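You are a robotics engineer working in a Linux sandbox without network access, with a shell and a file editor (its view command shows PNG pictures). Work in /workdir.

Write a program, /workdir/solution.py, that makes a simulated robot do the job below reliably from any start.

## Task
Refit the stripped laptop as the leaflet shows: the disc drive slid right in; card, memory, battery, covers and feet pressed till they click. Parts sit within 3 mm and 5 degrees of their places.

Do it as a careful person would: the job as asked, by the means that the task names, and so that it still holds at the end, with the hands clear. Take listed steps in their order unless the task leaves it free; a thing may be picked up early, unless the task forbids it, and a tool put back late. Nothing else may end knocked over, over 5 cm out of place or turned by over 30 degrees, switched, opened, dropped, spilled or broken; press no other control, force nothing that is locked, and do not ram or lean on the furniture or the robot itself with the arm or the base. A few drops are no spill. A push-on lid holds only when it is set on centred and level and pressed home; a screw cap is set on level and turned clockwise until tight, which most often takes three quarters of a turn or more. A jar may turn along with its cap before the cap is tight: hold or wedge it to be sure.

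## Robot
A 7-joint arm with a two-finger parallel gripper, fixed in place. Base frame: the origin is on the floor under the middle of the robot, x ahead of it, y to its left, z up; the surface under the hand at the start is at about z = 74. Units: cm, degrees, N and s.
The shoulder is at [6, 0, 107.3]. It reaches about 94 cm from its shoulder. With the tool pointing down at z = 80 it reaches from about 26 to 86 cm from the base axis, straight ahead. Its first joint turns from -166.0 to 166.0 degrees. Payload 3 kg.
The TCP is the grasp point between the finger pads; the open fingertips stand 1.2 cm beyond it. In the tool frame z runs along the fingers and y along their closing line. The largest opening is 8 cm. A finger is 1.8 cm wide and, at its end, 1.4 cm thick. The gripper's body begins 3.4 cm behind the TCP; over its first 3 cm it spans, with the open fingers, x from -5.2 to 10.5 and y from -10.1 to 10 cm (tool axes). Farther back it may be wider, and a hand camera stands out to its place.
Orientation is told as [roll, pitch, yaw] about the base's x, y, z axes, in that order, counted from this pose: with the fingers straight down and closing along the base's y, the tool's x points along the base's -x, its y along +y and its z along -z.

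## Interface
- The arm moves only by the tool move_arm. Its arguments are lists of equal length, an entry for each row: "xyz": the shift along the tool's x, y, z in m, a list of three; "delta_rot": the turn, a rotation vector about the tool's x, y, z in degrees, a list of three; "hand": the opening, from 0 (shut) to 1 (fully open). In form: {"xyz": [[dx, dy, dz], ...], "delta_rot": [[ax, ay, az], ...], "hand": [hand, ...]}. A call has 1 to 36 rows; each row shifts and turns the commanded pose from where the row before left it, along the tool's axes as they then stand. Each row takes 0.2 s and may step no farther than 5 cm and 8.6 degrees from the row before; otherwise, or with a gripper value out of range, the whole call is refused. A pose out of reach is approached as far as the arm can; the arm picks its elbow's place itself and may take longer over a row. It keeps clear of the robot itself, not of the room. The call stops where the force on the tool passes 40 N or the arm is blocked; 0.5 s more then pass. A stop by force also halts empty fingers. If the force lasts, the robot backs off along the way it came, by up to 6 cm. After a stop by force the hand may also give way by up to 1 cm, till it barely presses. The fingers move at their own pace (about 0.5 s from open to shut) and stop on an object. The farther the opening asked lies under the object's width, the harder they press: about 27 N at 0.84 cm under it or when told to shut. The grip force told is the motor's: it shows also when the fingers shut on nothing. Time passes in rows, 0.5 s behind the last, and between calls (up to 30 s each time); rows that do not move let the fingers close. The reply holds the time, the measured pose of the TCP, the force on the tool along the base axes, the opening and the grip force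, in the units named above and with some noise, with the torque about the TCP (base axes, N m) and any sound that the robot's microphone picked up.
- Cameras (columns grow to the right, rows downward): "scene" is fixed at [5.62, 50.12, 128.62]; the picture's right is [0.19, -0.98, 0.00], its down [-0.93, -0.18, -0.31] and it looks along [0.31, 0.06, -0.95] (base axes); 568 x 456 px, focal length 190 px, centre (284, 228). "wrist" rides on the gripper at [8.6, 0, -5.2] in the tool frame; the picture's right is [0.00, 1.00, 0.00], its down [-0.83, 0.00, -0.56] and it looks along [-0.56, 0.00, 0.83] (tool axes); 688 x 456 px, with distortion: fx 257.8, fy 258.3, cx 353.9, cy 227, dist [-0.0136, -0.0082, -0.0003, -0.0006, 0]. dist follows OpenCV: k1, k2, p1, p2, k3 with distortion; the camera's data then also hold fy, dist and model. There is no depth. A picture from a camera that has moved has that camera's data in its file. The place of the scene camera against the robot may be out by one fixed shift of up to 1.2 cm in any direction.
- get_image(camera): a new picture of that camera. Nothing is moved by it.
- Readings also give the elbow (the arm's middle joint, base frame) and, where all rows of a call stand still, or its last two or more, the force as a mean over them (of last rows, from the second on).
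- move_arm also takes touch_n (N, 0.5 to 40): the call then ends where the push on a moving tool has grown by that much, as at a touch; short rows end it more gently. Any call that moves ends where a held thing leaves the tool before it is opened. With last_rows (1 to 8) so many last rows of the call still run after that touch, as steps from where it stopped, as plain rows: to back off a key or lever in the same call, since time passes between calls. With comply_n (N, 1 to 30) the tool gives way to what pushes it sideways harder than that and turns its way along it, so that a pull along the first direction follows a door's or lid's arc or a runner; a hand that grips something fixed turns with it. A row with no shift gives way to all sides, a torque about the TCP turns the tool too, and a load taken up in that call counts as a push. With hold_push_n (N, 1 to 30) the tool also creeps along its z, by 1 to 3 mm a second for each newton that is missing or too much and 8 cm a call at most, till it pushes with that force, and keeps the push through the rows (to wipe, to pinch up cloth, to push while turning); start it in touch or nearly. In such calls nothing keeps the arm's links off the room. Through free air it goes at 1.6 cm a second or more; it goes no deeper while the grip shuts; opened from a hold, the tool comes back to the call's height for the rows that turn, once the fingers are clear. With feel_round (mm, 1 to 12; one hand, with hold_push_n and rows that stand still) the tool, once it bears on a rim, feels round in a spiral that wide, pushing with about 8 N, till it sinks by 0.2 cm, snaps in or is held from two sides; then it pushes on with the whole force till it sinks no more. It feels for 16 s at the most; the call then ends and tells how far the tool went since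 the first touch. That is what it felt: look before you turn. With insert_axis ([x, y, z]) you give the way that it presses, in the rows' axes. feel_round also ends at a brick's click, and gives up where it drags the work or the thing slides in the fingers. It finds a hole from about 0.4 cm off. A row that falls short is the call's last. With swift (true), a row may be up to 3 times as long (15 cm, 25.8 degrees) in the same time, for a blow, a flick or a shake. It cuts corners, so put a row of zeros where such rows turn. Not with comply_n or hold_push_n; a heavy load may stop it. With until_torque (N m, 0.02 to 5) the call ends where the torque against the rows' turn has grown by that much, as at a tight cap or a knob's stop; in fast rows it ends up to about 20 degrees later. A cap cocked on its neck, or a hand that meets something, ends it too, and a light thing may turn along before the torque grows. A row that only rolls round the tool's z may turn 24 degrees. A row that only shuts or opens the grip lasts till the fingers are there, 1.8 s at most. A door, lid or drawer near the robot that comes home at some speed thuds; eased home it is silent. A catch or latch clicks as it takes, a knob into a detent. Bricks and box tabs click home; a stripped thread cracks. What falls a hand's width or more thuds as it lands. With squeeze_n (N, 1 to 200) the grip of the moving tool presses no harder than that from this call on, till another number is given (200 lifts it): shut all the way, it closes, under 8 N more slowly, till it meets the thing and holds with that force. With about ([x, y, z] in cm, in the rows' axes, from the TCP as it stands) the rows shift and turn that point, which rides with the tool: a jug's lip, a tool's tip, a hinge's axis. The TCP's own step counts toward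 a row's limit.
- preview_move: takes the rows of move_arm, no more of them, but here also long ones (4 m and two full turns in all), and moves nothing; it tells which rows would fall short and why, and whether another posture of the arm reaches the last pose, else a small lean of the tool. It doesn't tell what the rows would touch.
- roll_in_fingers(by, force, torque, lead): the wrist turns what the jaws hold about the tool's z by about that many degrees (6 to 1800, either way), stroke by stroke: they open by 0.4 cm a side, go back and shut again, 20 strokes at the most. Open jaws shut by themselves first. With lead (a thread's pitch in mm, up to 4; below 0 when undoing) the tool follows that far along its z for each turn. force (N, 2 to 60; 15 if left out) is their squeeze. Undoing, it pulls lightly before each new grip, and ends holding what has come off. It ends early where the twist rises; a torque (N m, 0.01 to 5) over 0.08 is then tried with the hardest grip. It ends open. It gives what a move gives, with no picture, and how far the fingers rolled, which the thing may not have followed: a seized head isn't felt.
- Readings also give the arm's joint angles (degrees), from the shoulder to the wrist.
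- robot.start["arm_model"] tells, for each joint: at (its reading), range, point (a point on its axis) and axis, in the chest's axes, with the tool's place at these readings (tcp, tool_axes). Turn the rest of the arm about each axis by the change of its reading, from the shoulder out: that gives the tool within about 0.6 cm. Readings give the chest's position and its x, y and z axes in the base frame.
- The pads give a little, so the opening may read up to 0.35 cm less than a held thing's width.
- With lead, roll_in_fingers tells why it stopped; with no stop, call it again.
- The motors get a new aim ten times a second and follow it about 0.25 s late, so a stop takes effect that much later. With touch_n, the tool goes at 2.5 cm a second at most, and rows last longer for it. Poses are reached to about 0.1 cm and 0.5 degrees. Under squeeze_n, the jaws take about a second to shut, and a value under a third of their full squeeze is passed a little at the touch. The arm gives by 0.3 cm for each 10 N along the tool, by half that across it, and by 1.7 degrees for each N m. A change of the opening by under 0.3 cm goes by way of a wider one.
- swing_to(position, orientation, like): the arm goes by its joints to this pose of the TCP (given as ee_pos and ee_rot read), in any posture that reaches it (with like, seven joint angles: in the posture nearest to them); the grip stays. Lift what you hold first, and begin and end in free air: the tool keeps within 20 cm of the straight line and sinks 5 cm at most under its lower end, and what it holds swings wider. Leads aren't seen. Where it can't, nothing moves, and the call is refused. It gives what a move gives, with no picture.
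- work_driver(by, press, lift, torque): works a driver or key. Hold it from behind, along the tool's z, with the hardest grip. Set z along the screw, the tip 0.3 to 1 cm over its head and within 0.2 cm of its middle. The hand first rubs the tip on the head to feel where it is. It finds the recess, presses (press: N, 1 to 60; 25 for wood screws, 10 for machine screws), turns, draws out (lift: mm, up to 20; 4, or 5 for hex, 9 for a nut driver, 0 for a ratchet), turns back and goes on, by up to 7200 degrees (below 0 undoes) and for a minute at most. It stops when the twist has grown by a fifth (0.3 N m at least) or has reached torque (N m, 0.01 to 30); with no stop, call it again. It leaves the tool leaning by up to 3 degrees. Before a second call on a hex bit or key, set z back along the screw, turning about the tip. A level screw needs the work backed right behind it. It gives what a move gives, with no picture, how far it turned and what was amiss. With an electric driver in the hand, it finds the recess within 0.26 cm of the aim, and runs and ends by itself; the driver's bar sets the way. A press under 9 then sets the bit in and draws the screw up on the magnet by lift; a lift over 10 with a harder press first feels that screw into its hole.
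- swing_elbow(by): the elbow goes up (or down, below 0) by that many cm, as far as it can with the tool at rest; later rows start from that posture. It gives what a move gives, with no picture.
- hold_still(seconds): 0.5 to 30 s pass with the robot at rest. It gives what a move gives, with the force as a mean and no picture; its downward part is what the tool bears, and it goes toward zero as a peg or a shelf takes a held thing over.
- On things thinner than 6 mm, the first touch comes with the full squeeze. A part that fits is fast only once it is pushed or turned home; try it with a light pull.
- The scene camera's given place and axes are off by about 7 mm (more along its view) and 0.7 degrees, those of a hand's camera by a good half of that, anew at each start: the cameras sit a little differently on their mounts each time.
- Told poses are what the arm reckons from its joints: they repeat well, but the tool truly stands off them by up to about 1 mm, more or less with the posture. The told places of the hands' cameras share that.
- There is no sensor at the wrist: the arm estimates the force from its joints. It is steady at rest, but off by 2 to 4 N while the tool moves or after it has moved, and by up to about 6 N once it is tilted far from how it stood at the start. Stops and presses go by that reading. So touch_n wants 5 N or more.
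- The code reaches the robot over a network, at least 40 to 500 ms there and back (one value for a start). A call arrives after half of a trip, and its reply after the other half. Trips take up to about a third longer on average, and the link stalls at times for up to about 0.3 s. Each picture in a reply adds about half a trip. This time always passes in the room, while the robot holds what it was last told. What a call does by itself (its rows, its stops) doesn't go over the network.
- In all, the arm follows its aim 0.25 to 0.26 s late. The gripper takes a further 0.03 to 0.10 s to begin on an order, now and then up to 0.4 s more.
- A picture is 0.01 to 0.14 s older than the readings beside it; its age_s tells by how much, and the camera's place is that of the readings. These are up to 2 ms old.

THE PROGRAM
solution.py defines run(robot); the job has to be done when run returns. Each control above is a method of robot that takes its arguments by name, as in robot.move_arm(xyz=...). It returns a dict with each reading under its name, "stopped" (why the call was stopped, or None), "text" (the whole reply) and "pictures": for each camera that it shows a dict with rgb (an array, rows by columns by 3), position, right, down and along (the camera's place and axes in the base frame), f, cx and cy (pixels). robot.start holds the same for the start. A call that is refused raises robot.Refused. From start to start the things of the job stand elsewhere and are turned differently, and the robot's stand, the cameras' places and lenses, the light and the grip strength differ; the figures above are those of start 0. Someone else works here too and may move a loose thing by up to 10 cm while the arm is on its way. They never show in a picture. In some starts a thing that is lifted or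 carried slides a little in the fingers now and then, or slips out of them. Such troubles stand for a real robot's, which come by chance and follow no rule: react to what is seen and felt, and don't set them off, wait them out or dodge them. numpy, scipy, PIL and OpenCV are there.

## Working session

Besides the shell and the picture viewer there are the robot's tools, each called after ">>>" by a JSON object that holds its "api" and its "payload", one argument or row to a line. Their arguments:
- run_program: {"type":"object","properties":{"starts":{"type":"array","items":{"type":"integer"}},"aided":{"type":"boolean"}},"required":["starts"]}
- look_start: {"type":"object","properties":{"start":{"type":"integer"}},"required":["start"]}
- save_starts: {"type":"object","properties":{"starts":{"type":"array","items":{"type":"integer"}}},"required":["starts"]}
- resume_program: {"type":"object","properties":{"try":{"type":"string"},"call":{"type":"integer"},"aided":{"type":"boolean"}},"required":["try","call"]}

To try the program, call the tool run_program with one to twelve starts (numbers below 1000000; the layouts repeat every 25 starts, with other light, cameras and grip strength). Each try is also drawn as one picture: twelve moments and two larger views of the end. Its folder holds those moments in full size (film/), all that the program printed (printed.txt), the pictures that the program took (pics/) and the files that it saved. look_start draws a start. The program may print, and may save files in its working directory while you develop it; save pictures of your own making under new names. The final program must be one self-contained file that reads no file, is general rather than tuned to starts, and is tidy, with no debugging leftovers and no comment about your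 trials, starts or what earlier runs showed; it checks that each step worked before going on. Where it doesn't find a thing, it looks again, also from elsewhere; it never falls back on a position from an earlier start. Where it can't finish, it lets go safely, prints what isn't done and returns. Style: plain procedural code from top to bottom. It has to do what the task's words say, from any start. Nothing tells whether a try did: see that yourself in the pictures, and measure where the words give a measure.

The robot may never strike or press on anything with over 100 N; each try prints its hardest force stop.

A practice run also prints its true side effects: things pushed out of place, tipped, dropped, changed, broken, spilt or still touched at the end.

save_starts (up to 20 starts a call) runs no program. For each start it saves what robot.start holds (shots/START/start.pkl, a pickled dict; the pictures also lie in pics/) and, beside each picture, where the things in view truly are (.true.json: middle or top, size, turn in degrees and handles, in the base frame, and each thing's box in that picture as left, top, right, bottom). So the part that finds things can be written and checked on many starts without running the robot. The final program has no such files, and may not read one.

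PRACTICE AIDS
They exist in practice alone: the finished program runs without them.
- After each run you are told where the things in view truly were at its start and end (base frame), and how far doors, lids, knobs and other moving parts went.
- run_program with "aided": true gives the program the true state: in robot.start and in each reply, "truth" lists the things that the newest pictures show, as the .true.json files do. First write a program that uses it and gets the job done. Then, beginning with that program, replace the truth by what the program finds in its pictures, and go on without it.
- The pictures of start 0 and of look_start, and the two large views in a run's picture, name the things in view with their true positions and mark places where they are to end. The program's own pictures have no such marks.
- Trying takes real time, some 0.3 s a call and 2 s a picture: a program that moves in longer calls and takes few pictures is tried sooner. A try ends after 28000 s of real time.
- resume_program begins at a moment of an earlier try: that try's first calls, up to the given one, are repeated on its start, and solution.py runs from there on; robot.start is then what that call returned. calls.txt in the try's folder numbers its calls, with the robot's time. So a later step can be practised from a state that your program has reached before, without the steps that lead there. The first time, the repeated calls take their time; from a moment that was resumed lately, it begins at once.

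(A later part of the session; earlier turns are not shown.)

```bash
cd /workdir && ls -la . src dev runs && wc -l src/*.py && cat src/00_head.py src/10_shapes.py
```

```text
.:
total 68
drwxr-xr-x  9 agent agent  4096 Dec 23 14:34 .
drwxr-xr-x 22 root  root   4096 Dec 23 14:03 ..
drwxr-xr-x  2 agent agent  4096 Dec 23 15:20 __pycache__
drwxr-xr-x  2 agent agent  4096 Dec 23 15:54 dev
drwxr-xr-x  2 agent agent  4096 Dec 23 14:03 pics
drwxr-xr-x 13 agent agent  4096 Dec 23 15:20 runs
drwxr-xr-x 35 agent agent  4096 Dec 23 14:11 shots
-rw-r--r--  1 agent agent 28739 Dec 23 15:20 solution.py
drwxr-xr-x  2 agent agent  4096 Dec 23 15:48 src
drwxr-xr-x  3 agent agent  4096 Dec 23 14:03 start0

dev:
total 105756
drwxr-xr-x 2 agent agent      4096 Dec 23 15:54 .
drwxr-xr-x 9 agent agent      4096 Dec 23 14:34 ..
-rw-r--r-- 1 agent agent   1209826 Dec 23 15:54 a.png
-rw-r--r-- 1 agent agent      2312 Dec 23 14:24 ba.py
-rw-r--r-- 1 agent agent      1677 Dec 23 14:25 ba2.py
-rw-r--r-- 1 agent agent       946 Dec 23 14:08 e1.py
-rw-r--r-- 1 agent agent      1921 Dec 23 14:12 e2.py
-rw-r--r-- 1 agent agent      2088 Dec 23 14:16 e3.py
-rw-r--r-- 1 agent agent       771 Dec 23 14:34 e4.py
-rw-r--r-- 1 agent agent      2730 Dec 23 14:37 e5.py
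-rw-r--r-- 1 agent agent      1823 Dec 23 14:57 e6.py
-rw-r--r-- 1 agent agent      2516 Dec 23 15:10 e7.py
-rw-r--r-- 1 agent agent      1335 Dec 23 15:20 e8.py
-rw-r--r-- 1 agent agent      3336 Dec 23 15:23 eng.py
-rw-r--r-- 1 agent agent       927 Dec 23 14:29 f1.py
-rw-r--r-- 1 agent agent      1013 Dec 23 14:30 f2.py
-rw-r--r-- 1 agent agent       833 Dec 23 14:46 k1.py
-rw-r--r-- 1 agent agent      4526 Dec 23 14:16 lib0.py
-rw-r--r-- 1 agent agent    505598 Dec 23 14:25 matches.pkl
-rwxr-xr-x 1 agent agent        98 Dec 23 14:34 mk.sh
-rw-r--r-- 1 agent agent      4110 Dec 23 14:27 og.py
-rw-r--r-- 1 agent agent      2158 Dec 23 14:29 poses21.pkl
-rw-r--r-- 1 agent agent     21689 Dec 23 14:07 rows.pkl
-rw-r--r-- 1 agent agent       381 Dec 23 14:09 sh.py
-rw-r--r-- 1 agent agent       633 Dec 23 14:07 sheet.py
-rw-r--r-- 1 agent agent      1264 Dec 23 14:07 tab.py
-rw-r--r-- 1 agent agent      1177 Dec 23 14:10 tab2.py
-rw-r--r-- 1 agent agent 106426827 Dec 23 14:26 views21.pkl
-rw-r--r-- 1 agent agent      1544 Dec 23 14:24 vis0.py
-rw-r--r-- 1 agent agent      2299 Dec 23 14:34 xlib.py

runs:
total 52
drwxr-xr-x 13 agent agent 4096 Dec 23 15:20 .
drwxr-xr-x  9 agent agent 4096 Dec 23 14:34 ..
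drwxr-xr-x  3 agent agent 4096 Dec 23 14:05 002_start1
drwxr-xr-x  4 agent agent 4096 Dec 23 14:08 004_start2
drwxr-xr-x  4 agent agent 4096 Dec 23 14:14 006_start21
drwxr-xr-x  4 agent agent 4096 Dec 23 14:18 007_start21
drwxr-xr-x  4 agent agent 4096 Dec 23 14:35 008_start21
drwxr-xr-x  4 agent agent 4096 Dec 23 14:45 009_start21
drwxr-xr-x  4 agent agent 4096 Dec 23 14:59 010_start2
drwxr-xr-x  4 agent agent 4096 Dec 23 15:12 011_start21
drwxr-xr-x  4 agent agent 4096 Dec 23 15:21 012_start25
drwxr-xr-x  4 agent agent 4096 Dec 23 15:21 012_start42
drwxr-xr-x  4 agent agent 4096 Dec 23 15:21 012_start44

src:
total 68
drwxr-xr-x 2 agent agent  4096 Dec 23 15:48 .
drwxr-xr-x 9 agent agent  4096 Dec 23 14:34 ..
-rw-r--r-- 1 agent agent  1678 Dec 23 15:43 00_head.py
-rw-r--r-- 1 agent agent 12086 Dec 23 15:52 10_shapes.py
-rw-r--r-- 1 agent agent  4960 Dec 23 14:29 20_vision.py
-rw-r--r-- 1 agent agent  8876 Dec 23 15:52 25_colour.py
-rw-r--r-- 1 agent agent 10998 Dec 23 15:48 30_motion.py
-rw-r--r-- 1 agent agent 11450 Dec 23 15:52 40_find.py
   65 src/00_head.py
  213 src/10_shapes.py
   96 src/20_vision.py
  155 src/25_colour.py
  234 src/30_motion.py
  218 src/40_find.py
  981 total
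"""Refits the stripped laptop in the order of its leaflet.

Lengths are in cm, angles in degrees, and poses are 4 x 4 matrices in the base frame. The laptop's frame lies on the
bench under its middle, with x to the right and y toward the battery bay, as in the leaflet's view from above. A part's
frame lies in its underside and has the laptop's axes once the part is fitted.
"""
import cv2
import numpy as np
from scipy.spatial.transform import Rotation

BENCH = 74.0  # the height of the bench, roughly


# ---------------------------------------------------------------- poses

def pose(position=(0, 0, 0), yaw=0.0):
    T = turn([0, 0, yaw])
    T[:3, 3] = position
    return T


def turn(vector, about=(0, 0, 0)):
    T = np.eye(4)
    T[:3, :3] = cv2.Rodrigues(np.radians(np.asarray(vector, float)))[0]
    T[:3, 3] = about - T[:3, :3] @ about
    return T


def inverse(T):
    return np.linalg.inv(T)


def apply(T, points):
    return np.asarray(points, float) @ T[:3, :3].T + T[:3, 3]


def raised(T, height):
    return pose([0, 0, height]) @ T


def wrap(angle, period=360.0):
    return (angle + period / 2) % period - period / 2


def yaw_of(T):
    return np.degrees(np.arctan2(T[1, 0] - T[0, 1], T[0, 0] + T[1, 1]))


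def tilt_of(T):
    return np.degrees(np.arccos(np.clip(T[2, 2], -1, 1)))


def gap(A, B):
    """The shift and the rotation vector, along the base axes, that lead from pose A to pose B."""
    return np.r_[B[:3, 3] - A[:3, 3], Rotation.from_matrix(B[:3, :3] @ A[:3, :3].T).as_rotvec(degrees=True)]


def moved(T, step):
    return pose(step[:3]) @ turn(step[3:], T[:3, 3]) @ T


def length(vector):
    return float(np.linalg.norm(vector))


# ---------------------------------------------------------------- shapes

COLOURS = ("dark", "print", "light", "metal", "green", "gold", "copper", "blue", "grey")


def rectangle(x0, x1, y0, y1):
    return [(x0, y0), (x1, y0), (x1, y1), (x0, y1)]


def circle(x, y, radius):
    return [(x + radius * np.cos(a), y + radius * np.sin(a)) for a in np.arange(20) * np.pi / 10]


def line(*points):
    return [("edge", a, b) for a, b in zip(points, points[1:])]


def outline(corners, z):
    return line(*[(x, y, z) for x, y in corners + corners[:1]])


def paint(corners, z, colour):
    return [("face", corners, z, colour)] if colour else []


def patch(corners, z, colour):
    return outline(corners, z) + paint(corners, z, colour)


def solid(x0, x1, y0, y1, z0, z1):
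    return [("solid", (min(x0, x1), min(y0, y1), z0), (max(x0, x1), max(y0, y1), z1))]


def box(x0, x1, y0, y1, z0, z1, colour):
    corners = rectangle(x0, x1, y0, y1)
    uprights = [("edge", (x, y, z0), (x, y, z1)) for x, y in corners if z1 - z0 > 0.7]
    return solid(x0, x1, y0, y1, z0, z1) + patch(corners, z1, colour) + outline(corners, z0) + uprights


def colour_spots(faces):
    """Groups of spots, round a thing and then on each of its colours as seen from above: points, colour and weight."""
    corners = np.concatenate([face[0] for face in faces])
    rim = float(np.clip(0.12 * np.ptp(corners, axis=0).min(), 0.6, 2.0))
    low, scale = corners.min(0) - 2 * rim, 12 / rim
    labels = np.zeros(((corners.max(0) + 2 * rim - low) * scale).astype(int)[::-1], np.uint8)
    for number, face in enumerate(faces):
        cv2.fillPoly(labels, [np.round((face[0] - low) * scale).astype(np.int32)], number + 1)
    even = cv2.morphologyEx(labels, cv2.MORPH_GRADIENT, np.ones((3, 3))) == 0
    colours = np.array([-1] + [COLOURS.index(face[2]) for face in faces])[labels]
    heights = np.array([faces[0][1]] + [face[1] for face in faces])[labels]
    groups = []
    for colour in np.unique(colours):
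        y, x = np.nonzero(even & (colours == colour) & (cv2.dilate(labels, np.ones((25, 25))) > 0))
        points = np.c_[low + np.c_[x, y] / scale, heights[y, x]]
        groups.append((np.random.default_rng(0).permutation(points)[:int(np.clip(len(x) ** 0.5, 10, 48))], colour, len(x) ** 0.3))
    total = sum(weight for _, _, weight in groups[1:])
    return [(groups[0][0], COLOURS.index(faces[0][2]), 0.7)] + [(p, c, weight / total) for p, c, weight in groups[1:]]


def shape(pieces, spacing=0.2):
    """Points along a thing's edges, the boxes that make its bulk, and spots of its colours."""
    points, tangents, lines = [], [], []
    for number, (_, a, b) in enumerate(p for p in pieces if p[0] == "edge"):
        along = np.subtract(b, a)
        count = max(1, int(min(length(along) / spacing, 8 + length(along) / spacing / 3)))
        points += [a + along * (i + 1) / (count + 1) for i in range(count)]
        tangents += [along / length(along)] * count
        lines += [number] * count
    faces = [p[1:] for p in pieces if p[0] == "face"]
    return {"points": np.array(points).reshape(-1, 3), "tangents": np.array(tangents).reshape(-1, 3),
            "lines": np.array(lines, int), "spots": colour_spots(faces) if faces else None,
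            "solids": np.array([p[1:] for p in pieces if p[0] == "solid"], float).reshape(-1, 2, 3)}


def laptop_pieces():
    top, ledge = 3.2, 2.95
    pieces = paint(rectangle(-16.7, 16.7, -11.4, 11.4), top, "dark") + solid(-16.66, 16.66, -11.38, 11.38, 0, 1.38)
    pieces += line((-16.67, -10.4, top), (-16.67, 10.4, top)) + line((16.67, -10.4, top), (16.67, 10.4, top))
    pieces += line((-15.7, -11.38, top), (15.7, -11.38, top)) + line((-10.2, 11.38, 1.38), (10.2, 11.38, 1.38))
    pieces += solid(-16.66, -2.9, -11.38, 5.2, 1, top) + solid(16.1, 16.66, -11.38, 5.2, 1, top)
    pieces += solid(-2.9, -2.6, -11.1, 4.9, 1, ledge) + solid(15.8, 16.1, -11.1, 4.9, 1, ledge)
    for y0, y1, inner0, inner1 in ((-11.38, -11.1, -11.38, -10.8), (-2.9, -2.5, -3.2, -2.2), (4.9, 5.2, 4.6, 5.2)):
        pieces += solid(-2.9, 16.1, y0, y1, 1, top) + solid(-2.9, 16.1, inner0, inner1, 1, ledge)
    for s in (-1, 1):
        rim = [(15.7, 11.38), (10.25, 11.38), (10.25, 6.62), (2.2, 6.62), (2.2, 5.2), (0, 5.2)]
        pieces += line(*[(s * x, y, top) for x, y in rim])
        pieces += solid(s * 10.25, s * 16.66, 5.2, 11.38, 1, top) + solid(s * 2.2, s * 10.25, 5.2, 6.62, 1, top)
        pieces += outline(rectangle(s * 12.27, s * 14.73, 8.07, 9.53), top)
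    for y0, y1 in ((-11.1, -2.9), (-2.5, 4.9)):
        pieces += outline(rectangle(-2.9, 16.1, y0, y1), top)
        pieces += patch(rectangle(-2.6, 15.8, y0 + 0.3, y1 - 0.3), ledge, "blue")
    pieces += patch(rectangle(-13.12, -7.3, -8.71, -6.47), 3.24, "light")
    pieces += patch(rectangle(-1.26, 2.86, -0.85, 3.25), 2.23, "light")
    pieces += solid(-1.26, -1.0, -0.85, 3.25, 1.7, 2.23) + solid(2.6, 2.86, -0.85, 3.25, 1.7, 2.23)
    pieces += patch(rectangle(5.2, 7.4, -1.5, 0.9), 2.2, "dark") + line((4.6, 1.47, 2.46), (8.0, 1.47, 2.46))
    pieces += solid(4.6, 8.0, 1.27, 1.47, 1.7, 2.46) + solid(4.6, 8.0, -2.07, -1.87, 1.7, 2.5)
    for x in (0.6, 5.2):
        pieces += patch(rectangle(x - 1.0, x + 1.3, -10.0, -4.0), 2.31, "dark")
        pieces += line((x - 1.33, -10, 2.32), (x - 1.33, -4, 2.32)) + line((x - 1.8, -8.7, 2.3), (x - 1.8, -5.3, 2.3))
        pieces += solid(x - 1.8, x + 1.8, -10.68, -10.45, 1.7, 2.75) + solid(x - 1.8, x + 1.8, -3.55, -3.32, 1.7, 2.75)
    pieces += patch(rectangle(8.4, 14.8, -9.3, -4.7), 2.06, "dark") + solid(7.42, 7.62, -9.9, -4.1, 1.7, 2.55)
    return pieces


def leaflet_pieces():
    """The leaflet's lowest row of pictures, in the plane of its sheet."""
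    pieces = paint(rectangle(-21, 21, 0, 9.4), 0, "dark") + patch(rectangle(-21, 21, 0, 9.4), 0, "light")
    pieces += outline(rectangle(-20.1, -12.1, 0.85, 9.4), 0) + outline(rectangle(4.2, 20.2, 0.85, 9.4), 0)
    pieces += patch([(-18.2, 1.6), (-12.6, 3.2), (-14, 6.5), (-19.7, 4.9)], 0, "print")
    pieces += patch([(-7.3, 1.2), (1.5, 3.8), (-0.7, 8.7), (-9.5, 6.2)], 0, "dark")
    return pieces + patch(rectangle(7.2, 17.3, 1.3, 8.0), 0, "dark") + solid(-21.5, 21.5, -1, 12, -0.1, 0)


def memory_pieces():
    pieces = box(-1.5, 1.5, -3.38, 3.38, 0, 0.26, "green") + paint(rectangle(-1.5, -1.18, -3.23, 3.23), 0.27, "gold")
    pieces += line((-1.18, -3.2, 0.27), (-1.18, 3.2, 0.27))
    for x in (-0.53, 0.76):
        for y in (-2.4, -0.9, 0.9, 2.4):
            pieces += patch(rectangle(x - 0.46, x + 0.46, y - 0.62, y + 0.61), 0.31, "dark")
    return pieces


def pipe_pieces():
    tube = [(1.5, -0.45), (2.35, -0.45), (4.4, 2.15), (8.3, 2.15), (8.3, 3.05), (3.95, 3.05), (1.9, 0.45), (1.5, 0.45)]
    pieces = box(-2.85, 2.85, -1.79, 1.79, 0.56, 0.75, "copper") + solid(-1.5, 1.5, -1.75, 1.75, 0.55, 1.12)
    pieces += line(*[(x, y, 1.12) for x, y in [(1.5, 1.75), (-1.5, 1.75), (-1.5, -1.75), (1.5, -1.75)] + tube[:4]])
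    pieces += line(*[(x, y, 1.12) for x, y in tube[4:] + [(1.5, 1.75)]]) + paint(tube, 1.12, "copper")
    pieces += line((4.4, 2.15, 0.88), (8.3, 2.15, 0.88)) + line((4.4, 3.05, 0.88), (8.3, 3.05, 0.88))
    pieces += solid(4.0, 8.3, 2.15, 3.05, 0.88, 1.12) + box(8.32, 13.08, 2.1, 3.08, 0.02, 1.15, "copper")
    return pieces + outline(circle(-2.35, 1.2, 0.27)[::2], 0.75) + outline(circle(2.35, -1.2, 0.27)[::2], 0.75)


def cover_pieces(half, vented):
    pieces = box(-9.45, 9.45, -half, half, 0, 0.2, "dark") + solid(-2.3, 2.3, -0.62, 0.62, 0.2, 1.05)
    for s in (-1, 1):
        if vented:
            for y0, y1 in ((-2.5, -0.3), (0.3, 2.5)):
                pieces += paint(rectangle(s * 3.4, s * 8.6, y0, y1), 0.22, "print")
                for x in np.arange(3.5, 8.6, 2.5):
                    pieces += outline(rectangle(s * x - 0.11, s * x + 0.11, y0, y1), 0.24)
        else:
            pieces += paint(rectangle(s * 4.0, s * 8.0, -0.32, 0.32), 0.22, "print")
    return pieces


def finger_pieces(opening):
    """The fingers in the tool frame: the edges of their pads that face the camera, and their bulk."""
    pieces = solid(-3.2, 2.2, -10, 10, -9, -3.75)
    for s in (-1, 1):
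        y = opening / 2
        pieces += line((0.9, s * (y + 0.3), 0.94), (0.9, s * (y + 0.85), 0.94))
        pieces += line((0.9, s * (y + 0.94), 0.75), (0.9, s * (y + 0.94), -0.55))
        pieces += line((-0.9, s * (y + 0.35), -0.57), (-0.9, s * (y + 0.8), -0.57))
        pieces += solid(-0.95, 0.95, s * (y - 0.05), s * (y + 1.5), -0.75, 1.27)
        pieces += solid(-1.1, 1.1, s * (y + 0.7), s * (y + 2.8), -3.6, -0.6)
        pieces += solid(-1.1, 1.1, s * y, s * (y + 2.8), -3.6, -2.6)
    return pieces


PIECES = {
    "laptop": laptop_pieces(),
    "leaflet": leaflet_pieces(),
    "processor": box(-1.75, 1.75, -1.75, 1.75, 0, 0.31, "green")
    + patch(rectangle(-0.9, 0.9, -0.6, 0.6), 0.35, "metal")
    + patch([(-1.65, -1.65), (-0.79, -1.65), (-1.65, -0.79)], 0.33, "gold"),
    "fan": box(-2.36, 2.36, -2.36, 2.36, 0.05, 0.92, "dark") + patch(circle(0, 0, 0.92), 1.02, "light"),
    "heat pipe": pipe_pieces(),
    "card": box(-1.35, 1.35, -1.5, 1.5, 0, 0.3, "green") + patch(rectangle(-1.1, 1.1, -0.78, 1.22), 0.32, "light")
    + paint(rectangle(-1.2, 1.2, -1.5, -1.2), 0.31, "gold") + line((-1.2, -1.2, 0.31), (1.2, -1.2, 0.31)),
    "memory": memory_pieces(),
    "disk": box(-3.89, 3.89, -2.69, 2.69, 0.04, 0.78, "metal") + patch(rectangle(-3.25, 2.35, -2.1, 2.1), 0.8, "light")
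    + paint(rectangle(-2.9, 2.0, -1.8, 1.8), 0.8, "metal") + paint(rectangle(3.4, 3.9, -1.9, 1.9), 0.8, "dark")
    + line((3.9, -1.9, 0.8), (3.4, -1.9, 0.8), (3.4, 1.9, 0.8), (3.9, 1.9, 0.8)),
    "drive": box(-6.08, 6.67, -6.38, 6.38, 0.02, 1.27, "metal") + box(-6.67, -6.1, -6.58, 6.58, 0, 1.4, "dark")
    + patch(rectangle(-2.6, 3.2, -3.92, 3.92), 1.3, "light") + paint(rectangle(-2.4, 2.8, -3.6, 3.6), 1.3, "metal")
    + patch(rectangle(0.44, 1.66, -3.58, 3.58), 1.3, "gold"),
    "vented cover": cover_pieces(3.65, True),
    "plain cover": cover_pieces(4.05, False),
    "battery": box(-10.15, 10.15, -2.3, 2.3, 0.05, 1.83, "dark") + paint(rectangle(-7.2, 0, -1.2, 1.4), 1.85, "print")
    + patch(rectangle(3.8, 6.2, -2.35, -1.5), 1.88, "light"),
    "foot": paint(rectangle(-1.55, 1.55, -1.15, 1.15), 0.8, "grey") + box(-1.17, 1.17, -0.67, 0.67, 0.05, 1.54, None),
}
SHAPES = {name: shape(pieces) for name, pieces in PIECES.items()}

# The leaflet's steps: each part, and where its frame belongs in the laptop's.
STEPS = [("processor", (0.8, 1.2, 1.96)), ("fan", (11.4, 0.4, 1.7)), ("heat pipe", (0.8, 1.2, 1.7)),
         ("card", (6.3, -0.3, 2.2)), ("memory", (5.2, -7, 2.3)), ("memory", (0.6, -7, 2.3)),
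         ("disk", (11.6, -7, 2.06)), ("drive", (-10.5, -3.6, 1.47)),
         ("vented cover", (6.6, 1.2, 2.97)), ("plain cover", (6.6, -7, 2.97)), ("battery", (0, 9.02, 1.38)),
         ("foot", (13.5, 8.8, 2.72)), ("foot", (-13.5, 8.8, 2.72))]

# Where a part can be gripped, best first: x, y, height of the fingertips, yaw of the hand, width there.
GRIPS = {
    "processor": [(0, 0, 0.03, 0, 3.5), (0, 0, 0.03, 90, 3.5)],
    "fan": [(0, 0, 0.42, 90, 4.8), (0, 0, 0.42, 0, 4.8)],
    "heat pipe": [(0.5, 0, 0.6, 0, 3.6), (0, -1.0, 0.3, 90, 5.7), (9.4, 2.6, 0.2, 0, 1.0), (12, 2.6, 0.2, 0, 1.0)],
    "card": [(0, 0, 0.03, 90, 2.7), (0, 0, 0.03, 0, 3.0)],
    "memory": [(0, 0, 0.03, 90, 3.0), (0, 0, 0.03, 0, 6.76)],
    "disk": [(0, 0, 0.5, 0, 5.4)],
    "drive": [(-6.38, -7.33, 0.1, 90, 0.55), (-6.38, 7.33, 0.1, -90, 0.55)],
    "vented cover": [(0, 0, 0.3, 0, 1.4)],
    "plain cover": [(0, 0, 0.3, 0, 1.4)],
    "battery": [(0, 0, 1.2, 0, 4.75), (0, 0, 0.4, 0, 4.75)],
    "foot": [(0, 0, 0.65, 90, 2.4), (0, 0, 0.65, 0, 1.4)],
}

# The parts that click home, with the height of the face to press on.
CLICKS = {"card": 0.32, "memory": 0.3, "vented cover": 1.08, "plain cover": 1.08, "battery": 1.86, "foot": 1.6}

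# The turns about its upright that leave a part looking and fitting the same.
TURNS = {"fan": (0, 90, 180, 270), "vented cover": (0, 180), "plain cover": (0, 180), "foot": (0, 180)}
```

```bash
cd /workdir && cat src/20_vision.py src/25_colour.py
```

```text
# ---------------------------------------------------------------- fitting shapes to the edges in pictures

def camera_of(picture):
    left, _, right = np.linalg.svd(np.array([picture["right"], picture["down"], picture["along"]]).T)
    T = pose(picture["position"])
    T[:3, :3] = left @ right
    return T


def make_view(picture):
    lens = (picture["f"], picture.get("fy", picture["f"]), picture["cx"], picture["cy"])
    return {"image": cv2.GaussianBlur(np.asarray(picture["rgb"], np.float32), (0, 0), 0.6), "lens": lens,
            "dist": np.asarray(picture.get("dist", np.zeros(5)), float), "camera": camera_of(picture), "blockers": []}


def project(view, points):
    local = (points - view["camera"][:3, 3]) @ view["camera"][:3, :3]
    depth = np.maximum(local[..., 2], 0.01)
    x, y = local[..., 0] / depth, local[..., 1] / depth
    (fx, fy, cx, cy), (k1, k2, p1, p2, k3) = view["lens"], view["dist"]
    r = np.minimum(x * x + y * y, 4.0)
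    xc, yc = np.clip(x, -2, 2), np.clip(y, -2, 2)
    scale = 1 + r * (k1 + r * (k2 + r * k3))
    return np.stack([fx * (x * scale + 2 * p1 * xc * yc + p2 * (r + 2 * xc * xc)) + cx,
                     fy * (y * scale + 2 * p2 * xc * yc + p1 * (r + 2 * yc * yc)) + cy], -1)


def sample(image, pixels):
    pixels = np.clip(pixels, -5, 2000).astype(np.float32)
    return cv2.remap(image, pixels[..., 0], pixels[..., 1], cv2.INTER_LINEAR, borderMode=cv2.BORDER_REPLICATE)


def in_sight(view, points, blockers):
    """Which points lie in the picture with no box of the blockers, pairs of shape and pose, before them."""
    pixels = project(view, points)
    seen = np.all((pixels > 4) & (pixels < np.array(view["image"].shape[1::-1]) - 5), axis=-1)
    for blocker, T in list(blockers) + view["blockers"]:
        eye = apply(inverse(T), view["camera"][:3, 3])
        rays = apply(inverse(T), points[seen]) - eye + 1e-9
        clear = np.ones(len(rays), bool)
        for low, high in blocker["solids"]:
            a, b = (low + 0.012 - eye) / rays, (high - 0.012 - eye) / rays
            enter, leave = np.minimum(a, b).max(1), np.maximum(a, b).min(1)
            clear &= (enter >= leave) | (enter > 1) | (leave < 0)
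        seen[seen] = clear
    return seen


def match_edges(view, thing, T, blockers, reach):
    """For each edge point in sight: how far off the picture's edge is (px), how clear it is, and px per cm of shift."""
    points = apply(T, thing["points"])
    seen = in_sight(view, points, [(thing, T)] + list(blockers))
    points = points[seen]
    if not len(points):
        return points, points, np.zeros(0), np.zeros(0), seen
    pixels = project(view, points)
    slopes = np.stack([project(view, points + 0.01 * axis) - pixels for axis in np.eye(3)], -1) * 100
    along = np.einsum("nij,nj->ni", slopes, thing["tangents"][seen] @ T[:3, :3].T)
    along /= np.linalg.norm(along, axis=1, keepdims=True) + 1e-9
    across = along[:, ::-1] * [1, -1]
    steps = np.arange(-np.ceil(reach) - 1.5, np.ceil(reach) + 1.6, 0.5)
    probes = pixels[:, None] + steps[:, None] * across[:, None]
    profile = sum(sample(view["image"], probes + k * along[:, None]) for k in (-3, -1.5, 0, 1.5, 3)) / 5
    strength = np.linalg.norm(profile[:, 3:] - profile[:, :-3], axis=2)
    before, peak, after = strength[:, :-2], strength[:, 1:-1], strength[:, 2:]
    offsets = steps[2:-3] + 0.25 + 0.25 * np.clip((after - before) / np.maximum(2 * peak - before - after, 1e-6), -1, 1)
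    contrast = peak / (4 + 0.06 * profile.mean((1, 2)))[:, None] * ((peak >= before) & (peak > after))
    best = np.arange(len(points)), np.argmax(np.sqrt(contrast) * np.exp(-(offsets / reach) ** 2), axis=1)
    clarity = contrast[best] ** 3 / (1 + contrast[best] ** 3)
    return points, np.einsum("ni,nij->nj", across, slopes), offsets[best], clarity, seen


def trust(offsets, clarity, reach):
    return clarity / (1 + (offsets / (0.35 * reach)) ** 2) ** 2


def fit(thing, T, views, slack, blockers=(), reaches=(5, 4, 3, 2, 2, 1.5, 1.5), axes=np.eye(3)):
    """The pose near T that lays the thing's edges on those in the views, and the share of its edges found there.

    slack tells how far T may be off: three shifts and three turns along the given axes.
    """
    basis = np.kron(np.eye(2), axes)
    prior = basis @ np.diag(1 / np.square(slack)) @ basis.T
    guess, support = T, 0.0
    for reach in reaches:
        matches = [match_edges(view, thing, T, blockers, reach)[:4] for view in views]
        points, slopes, offsets, clarity = (np.concatenate(column) for column in zip(*matches))
        if len(points) < 8:
            return guess, 0.0
        rows = np.c_[slopes, np.radians(np.cross(points - T[:3, 3], slopes))]
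        weighted = rows.T * trust(offsets, clarity, reach)
        T = moved(T, np.linalg.solve(weighted @ rows + prior, weighted @ offsets + prior @ gap(T, guess)))
        support = float(np.mean(clarity * np.exp(-offsets ** 2 / 1.5)))
    return T, support


# ---------------------------------------------------------------- finding shapes by their colours

def within(values, low, high, soft):
    return np.clip(np.minimum(values - low, high - values) / soft + 0.5, 0, 1)


def white_of(views):
    """The colour of the pale grey surfaces that fill much of the views."""
    pixels = np.concatenate([view["image"][::4, ::4].reshape(-1, 3) for view in views])
    pixels = pixels[pixels.min(1) > 0.7 * pixels.max(1)]
    low, high = np.percentile(pixels.sum(1), [72, 94])
    return np.median(pixels[(pixels.sum(1) >= low) & (pixels.sum(1) <= high)], axis=0)


def unblocked(view, blockers):
    """A mask of the pixels that no box of the blockers covers."""
    mask = np.ones(view["image"].shape[:2], np.uint8)
    for blocker, T in blockers:
        for ends in blocker["solids"]:
            corners = apply(T, np.array(np.meshgrid(*ends.T)).reshape(3, -1).T)
            if apply(inverse(view["camera"]), corners)[:, 2].min() > 0.5:
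                cv2.fillConvexPoly(mask, cv2.convexHull(project(view, corners).astype(np.int32)), 0)
    return cv2.erode(mask, np.ones((5, 5)), borderValue=0)


def without(views, blockers):
    """The views with what the blockers cover blanked out of their colour maps."""
    return [dict(view, colours=view["colours"] * unblocked(view, blockers)[..., None]) for view in views]


def classify(view, white):
    """Gives the view a map of how well each pixel suits each of the colours; its last layer tells what isn't hidden."""
    logs = np.log((view["image"] + 4) / (white + 4)).astype(np.float32)
    light, red, blue = logs.mean(2), logs[..., 0] - logs[..., 1], logs[..., 2] - logs[..., 1]
    bluish = within(red, -9, -0.13, 0.1) * within(blue, 0.11, 9, 0.08)
    window = np.ones((int(3.8 * view["lens"][0] / max(8, view["camera"][2, 3] - BENCH)) | 1,) * 2)
    dents = [cv2.morphologyEx(cv2.blur(layer, (3, 3)), cv2.MORPH_BLACKHAT, window) for layer in (light, bluish)]
    stands_out = np.maximum(within(dents[0], 0.15, 9, 0.12), within(dents[1], 0.5, 9, 0.4))
    neutral = within(red, -0.13, 0.14, 0.08) * within(blue, -0.13, 0.14, 0.08)
    pale = within(red, -0.1, 0.14, 0.08) * within(blue, -0.24, 0.12, 0.08)
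    layers = [neutral * within(light, -9, -0.72, 0.3),
              neutral * within(light, -1.3, 0.0, 0.5),
              pale * within(light, -0.42, 9, 0.3),
              neutral * within(light, -0.85, 9, 0.3),
              within(red, -9, -0.13, 0.12) * within(blue, -9, -0.08, 0.12),
              within(red, -0.08, 0.32, 0.12) * within(blue, -9, -0.27, 0.12),
              within(red, 0.22, 9, 0.14) * within(blue, -0.6, -0.02, 0.12),
              bluish,
              neutral * within(light, -1.2, 0.05, 0.15) * stands_out,
              np.ones_like(light)]
    view["colours"] = (np.stack(layers, -1) * 255).astype(np.uint8) * unblocked(view, view["blockers"])[..., None]
    return view


def layers_at(view, points, layers):
    """The colour maps at these points, weighted by how steeply the view looks down on them."""
    rays = view["camera"][:3, 3] - points
    steepness = (rays[..., 2] / np.linalg.norm(rays, axis=-1)).astype(np.float32) ** 6
    x, y = np.moveaxis(np.clip(project(view, points) + 0.5, 0, np.array(view["image"].shape[1::-1]) - 1).astype(int), -1, 0)
    return view["colours"][y[..., None], x[..., None], layers] * steepness[..., None]


def blend(thing, shares):
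    """One score from the share of each group of spots that shows its colour: the first must not, all others must."""
    shares = [1 - shares[0]] + list(shares[1:])
    return np.exp(sum(weight * np.log(0.03 + np.clip(share, 0, 0.97)) for share, (_, _, weight) in zip(shares, thing["spots"])))


def likeness(thing, poses, views):
    """How well the views show the thing's colours at each of the poses, from 0 to 1."""
    spots = np.concatenate([points for points, _, _ in thing["spots"]])
    layers = np.array([(colour, -1) for points, colour, _ in thing["spots"] for _ in points])
    spots = spots @ poses[:, :3, :3].transpose(0, 2, 1) + poses[:, None, :3, 3]
    total = sum(layers_at(view, spots, layers) for view in views) + [0.3, 1]
    groups = np.split(total[..., 0] / total[..., 1], np.cumsum([len(group[0]) for group in thing["spots"]])[:-1], axis=1)
    return blend(thing, [group.mean(1) for group in groups])


def chart(views, frame, bounds, cell):
    """The colour maps of the views, laid together on the level plane of the frame."""
    x, y = np.meshgrid(np.arange(bounds[0], bounds[1], cell), np.arange(bounds[2], bounds[3], cell))
    points = apply(frame, np.stack([x, y, 0 * x], -1))
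    total = sum(layers_at(view, points, np.arange(len(COLOURS) + 1)) for view in views)
    layers = total / (total[..., -1:] + 0.001)
    return {"layers": layers.astype(np.float32), "points": points, "cell": cell, "yaw": yaw_of(frame)}


def candidates(thing, plan, count):
    """The places on a chart, best first, that look most like the thing from above, each with its score."""
    rim = thing["spots"][0][0]
    reach = np.linalg.norm(rim[:, :2], axis=1).max()
    half = int(reach / plan["cell"]) + 2
    layers = [cv2.GaussianBlur(plan["layers"][..., colour], (0, 0), 0.7) for _, colour, _ in thing["spots"]]
    layers[0] += 0.3 * (1 - plan["layers"][..., -1])
    best, best_yaw = np.zeros((2,) + layers[0].shape)
    for yaw in range(0, 360, 15 if reach < 6 else 5):
        shares = []
        for (points, _, _), layer in zip(thing["spots"], layers):
            x, y = np.round(apply(pose(yaw=yaw), points)[:, :2] / plan["cell"] + half).astype(int).T
            kernel = np.zeros((2 * half + 1, 2 * half + 1), np.float32)
            np.add.at(kernel, (y, x), 1 / len(points))
            shares.append(cv2.filter2D(layer, -1, kernel))
        score = blend(thing, shares)
        best, best_yaw = np.maximum(score, best), np.where(score > best, yaw, best_yaw)
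    found = []
    for _ in range(count):
        y, x = np.unravel_index(np.argmax(best), best.shape)
        found.append((best[y, x], pose(plan["points"][y, x] - [0, 0, rim[0, 2]], plan["yaw"] + best_yaw[y, x])))
        cv2.circle(best, (int(x), int(y)), int(max(2.5, 0.6 * reach) / plan["cell"]), -1.0, -1)
    return found


def colour_fit(thing, T, views, spread):
    """The pose at which the views best show the thing's colours, by a random search that narrows from the spread."""
    chance = np.random.default_rng(0)
    middle, scatter = np.zeros(6), np.diag(np.square(spread))
    for count in (500, 250, 250, 150, 150, 150):
        steps = chance.multivariate_normal(middle, scatter, count)
        poses = np.tile(T, (count, 1, 1))
        poses[:, :3, :3] = Rotation.from_rotvec(steps[:, 3:], degrees=True).as_matrix() @ T[:3, :3]
        poses[:, :3, 3] += steps[:, :3]
        scores = likeness(thing, poses, views) - 0.002 * np.square(steps / spread).sum(1)
        best = steps[np.argsort(-scores)[:count // 10]]
        middle, scatter = best.mean(0), 1.2 * np.cov(best.T) + 0.1 * scatter
    return moved(T, middle)


def slide(thing, T, views, spread, blockers):
    """The pose, shifted on the level by up to spread, at which most of the thing's edges show contrast; and their share."""
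    ticks = np.linspace(-spread, spread, 2 * int(spread / 0.12) + 1)
    shifts = np.stack(np.meshgrid(ticks, ticks, 0), -1).reshape(-1, 1, 3)
    total, count = np.zeros(len(shifts)), 10
    for view in views:
        points = apply(T, thing["points"])
        seen = in_sight(view, points, [(thing, T)] + list(blockers))
        if seen.any():
            points, tangents = points[seen], thing["tangents"][seen] @ T[:3, :3].T
            along = project(view, points + 0.01 * tangents) - project(view, points)
            across = 1.5 * along[:, ::-1] * [1, -1] / (np.linalg.norm(along, axis=1, keepdims=True) + 1e-9)
            pixels = project(view, points + shifts)
            one, other = sample(view["image"], pixels + across), sample(view["image"], pixels - across)
            contrast = np.square(one - other).sum(2) / (8 + 0.06 * (one + other).mean(2)) ** 2
            total, count = total + (contrast / (1 + contrast)).sum(1), count + len(points)
    return pose(shifts[np.argmax(total), 0]) @ T, total.max() / count


def best_fit(thing, guesses, views, slack, blockers=()):
    """The best edge fit from any of the guesses: its pose, its support, and the likeness of its colours."""
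    guesses = sorted((slide(thing, T, views, slack[0], blockers) for T in guesses), key=lambda guess: -guess[1])
    fits = [fit(thing, T, views, slack, blockers, reaches=(6, 5, 4, 3, 2, 1.5)) for T, _ in guesses[:6]]
    colours = likeness(thing, np.array([T for T, _ in fits]), views)
    best = int(np.argmax([support for _, support in fits] + colours))
    return *fit(thing, fits[best][0], views, slack, blockers, reaches=(3, 2, 1.5, 1.5)), colours[best]
```

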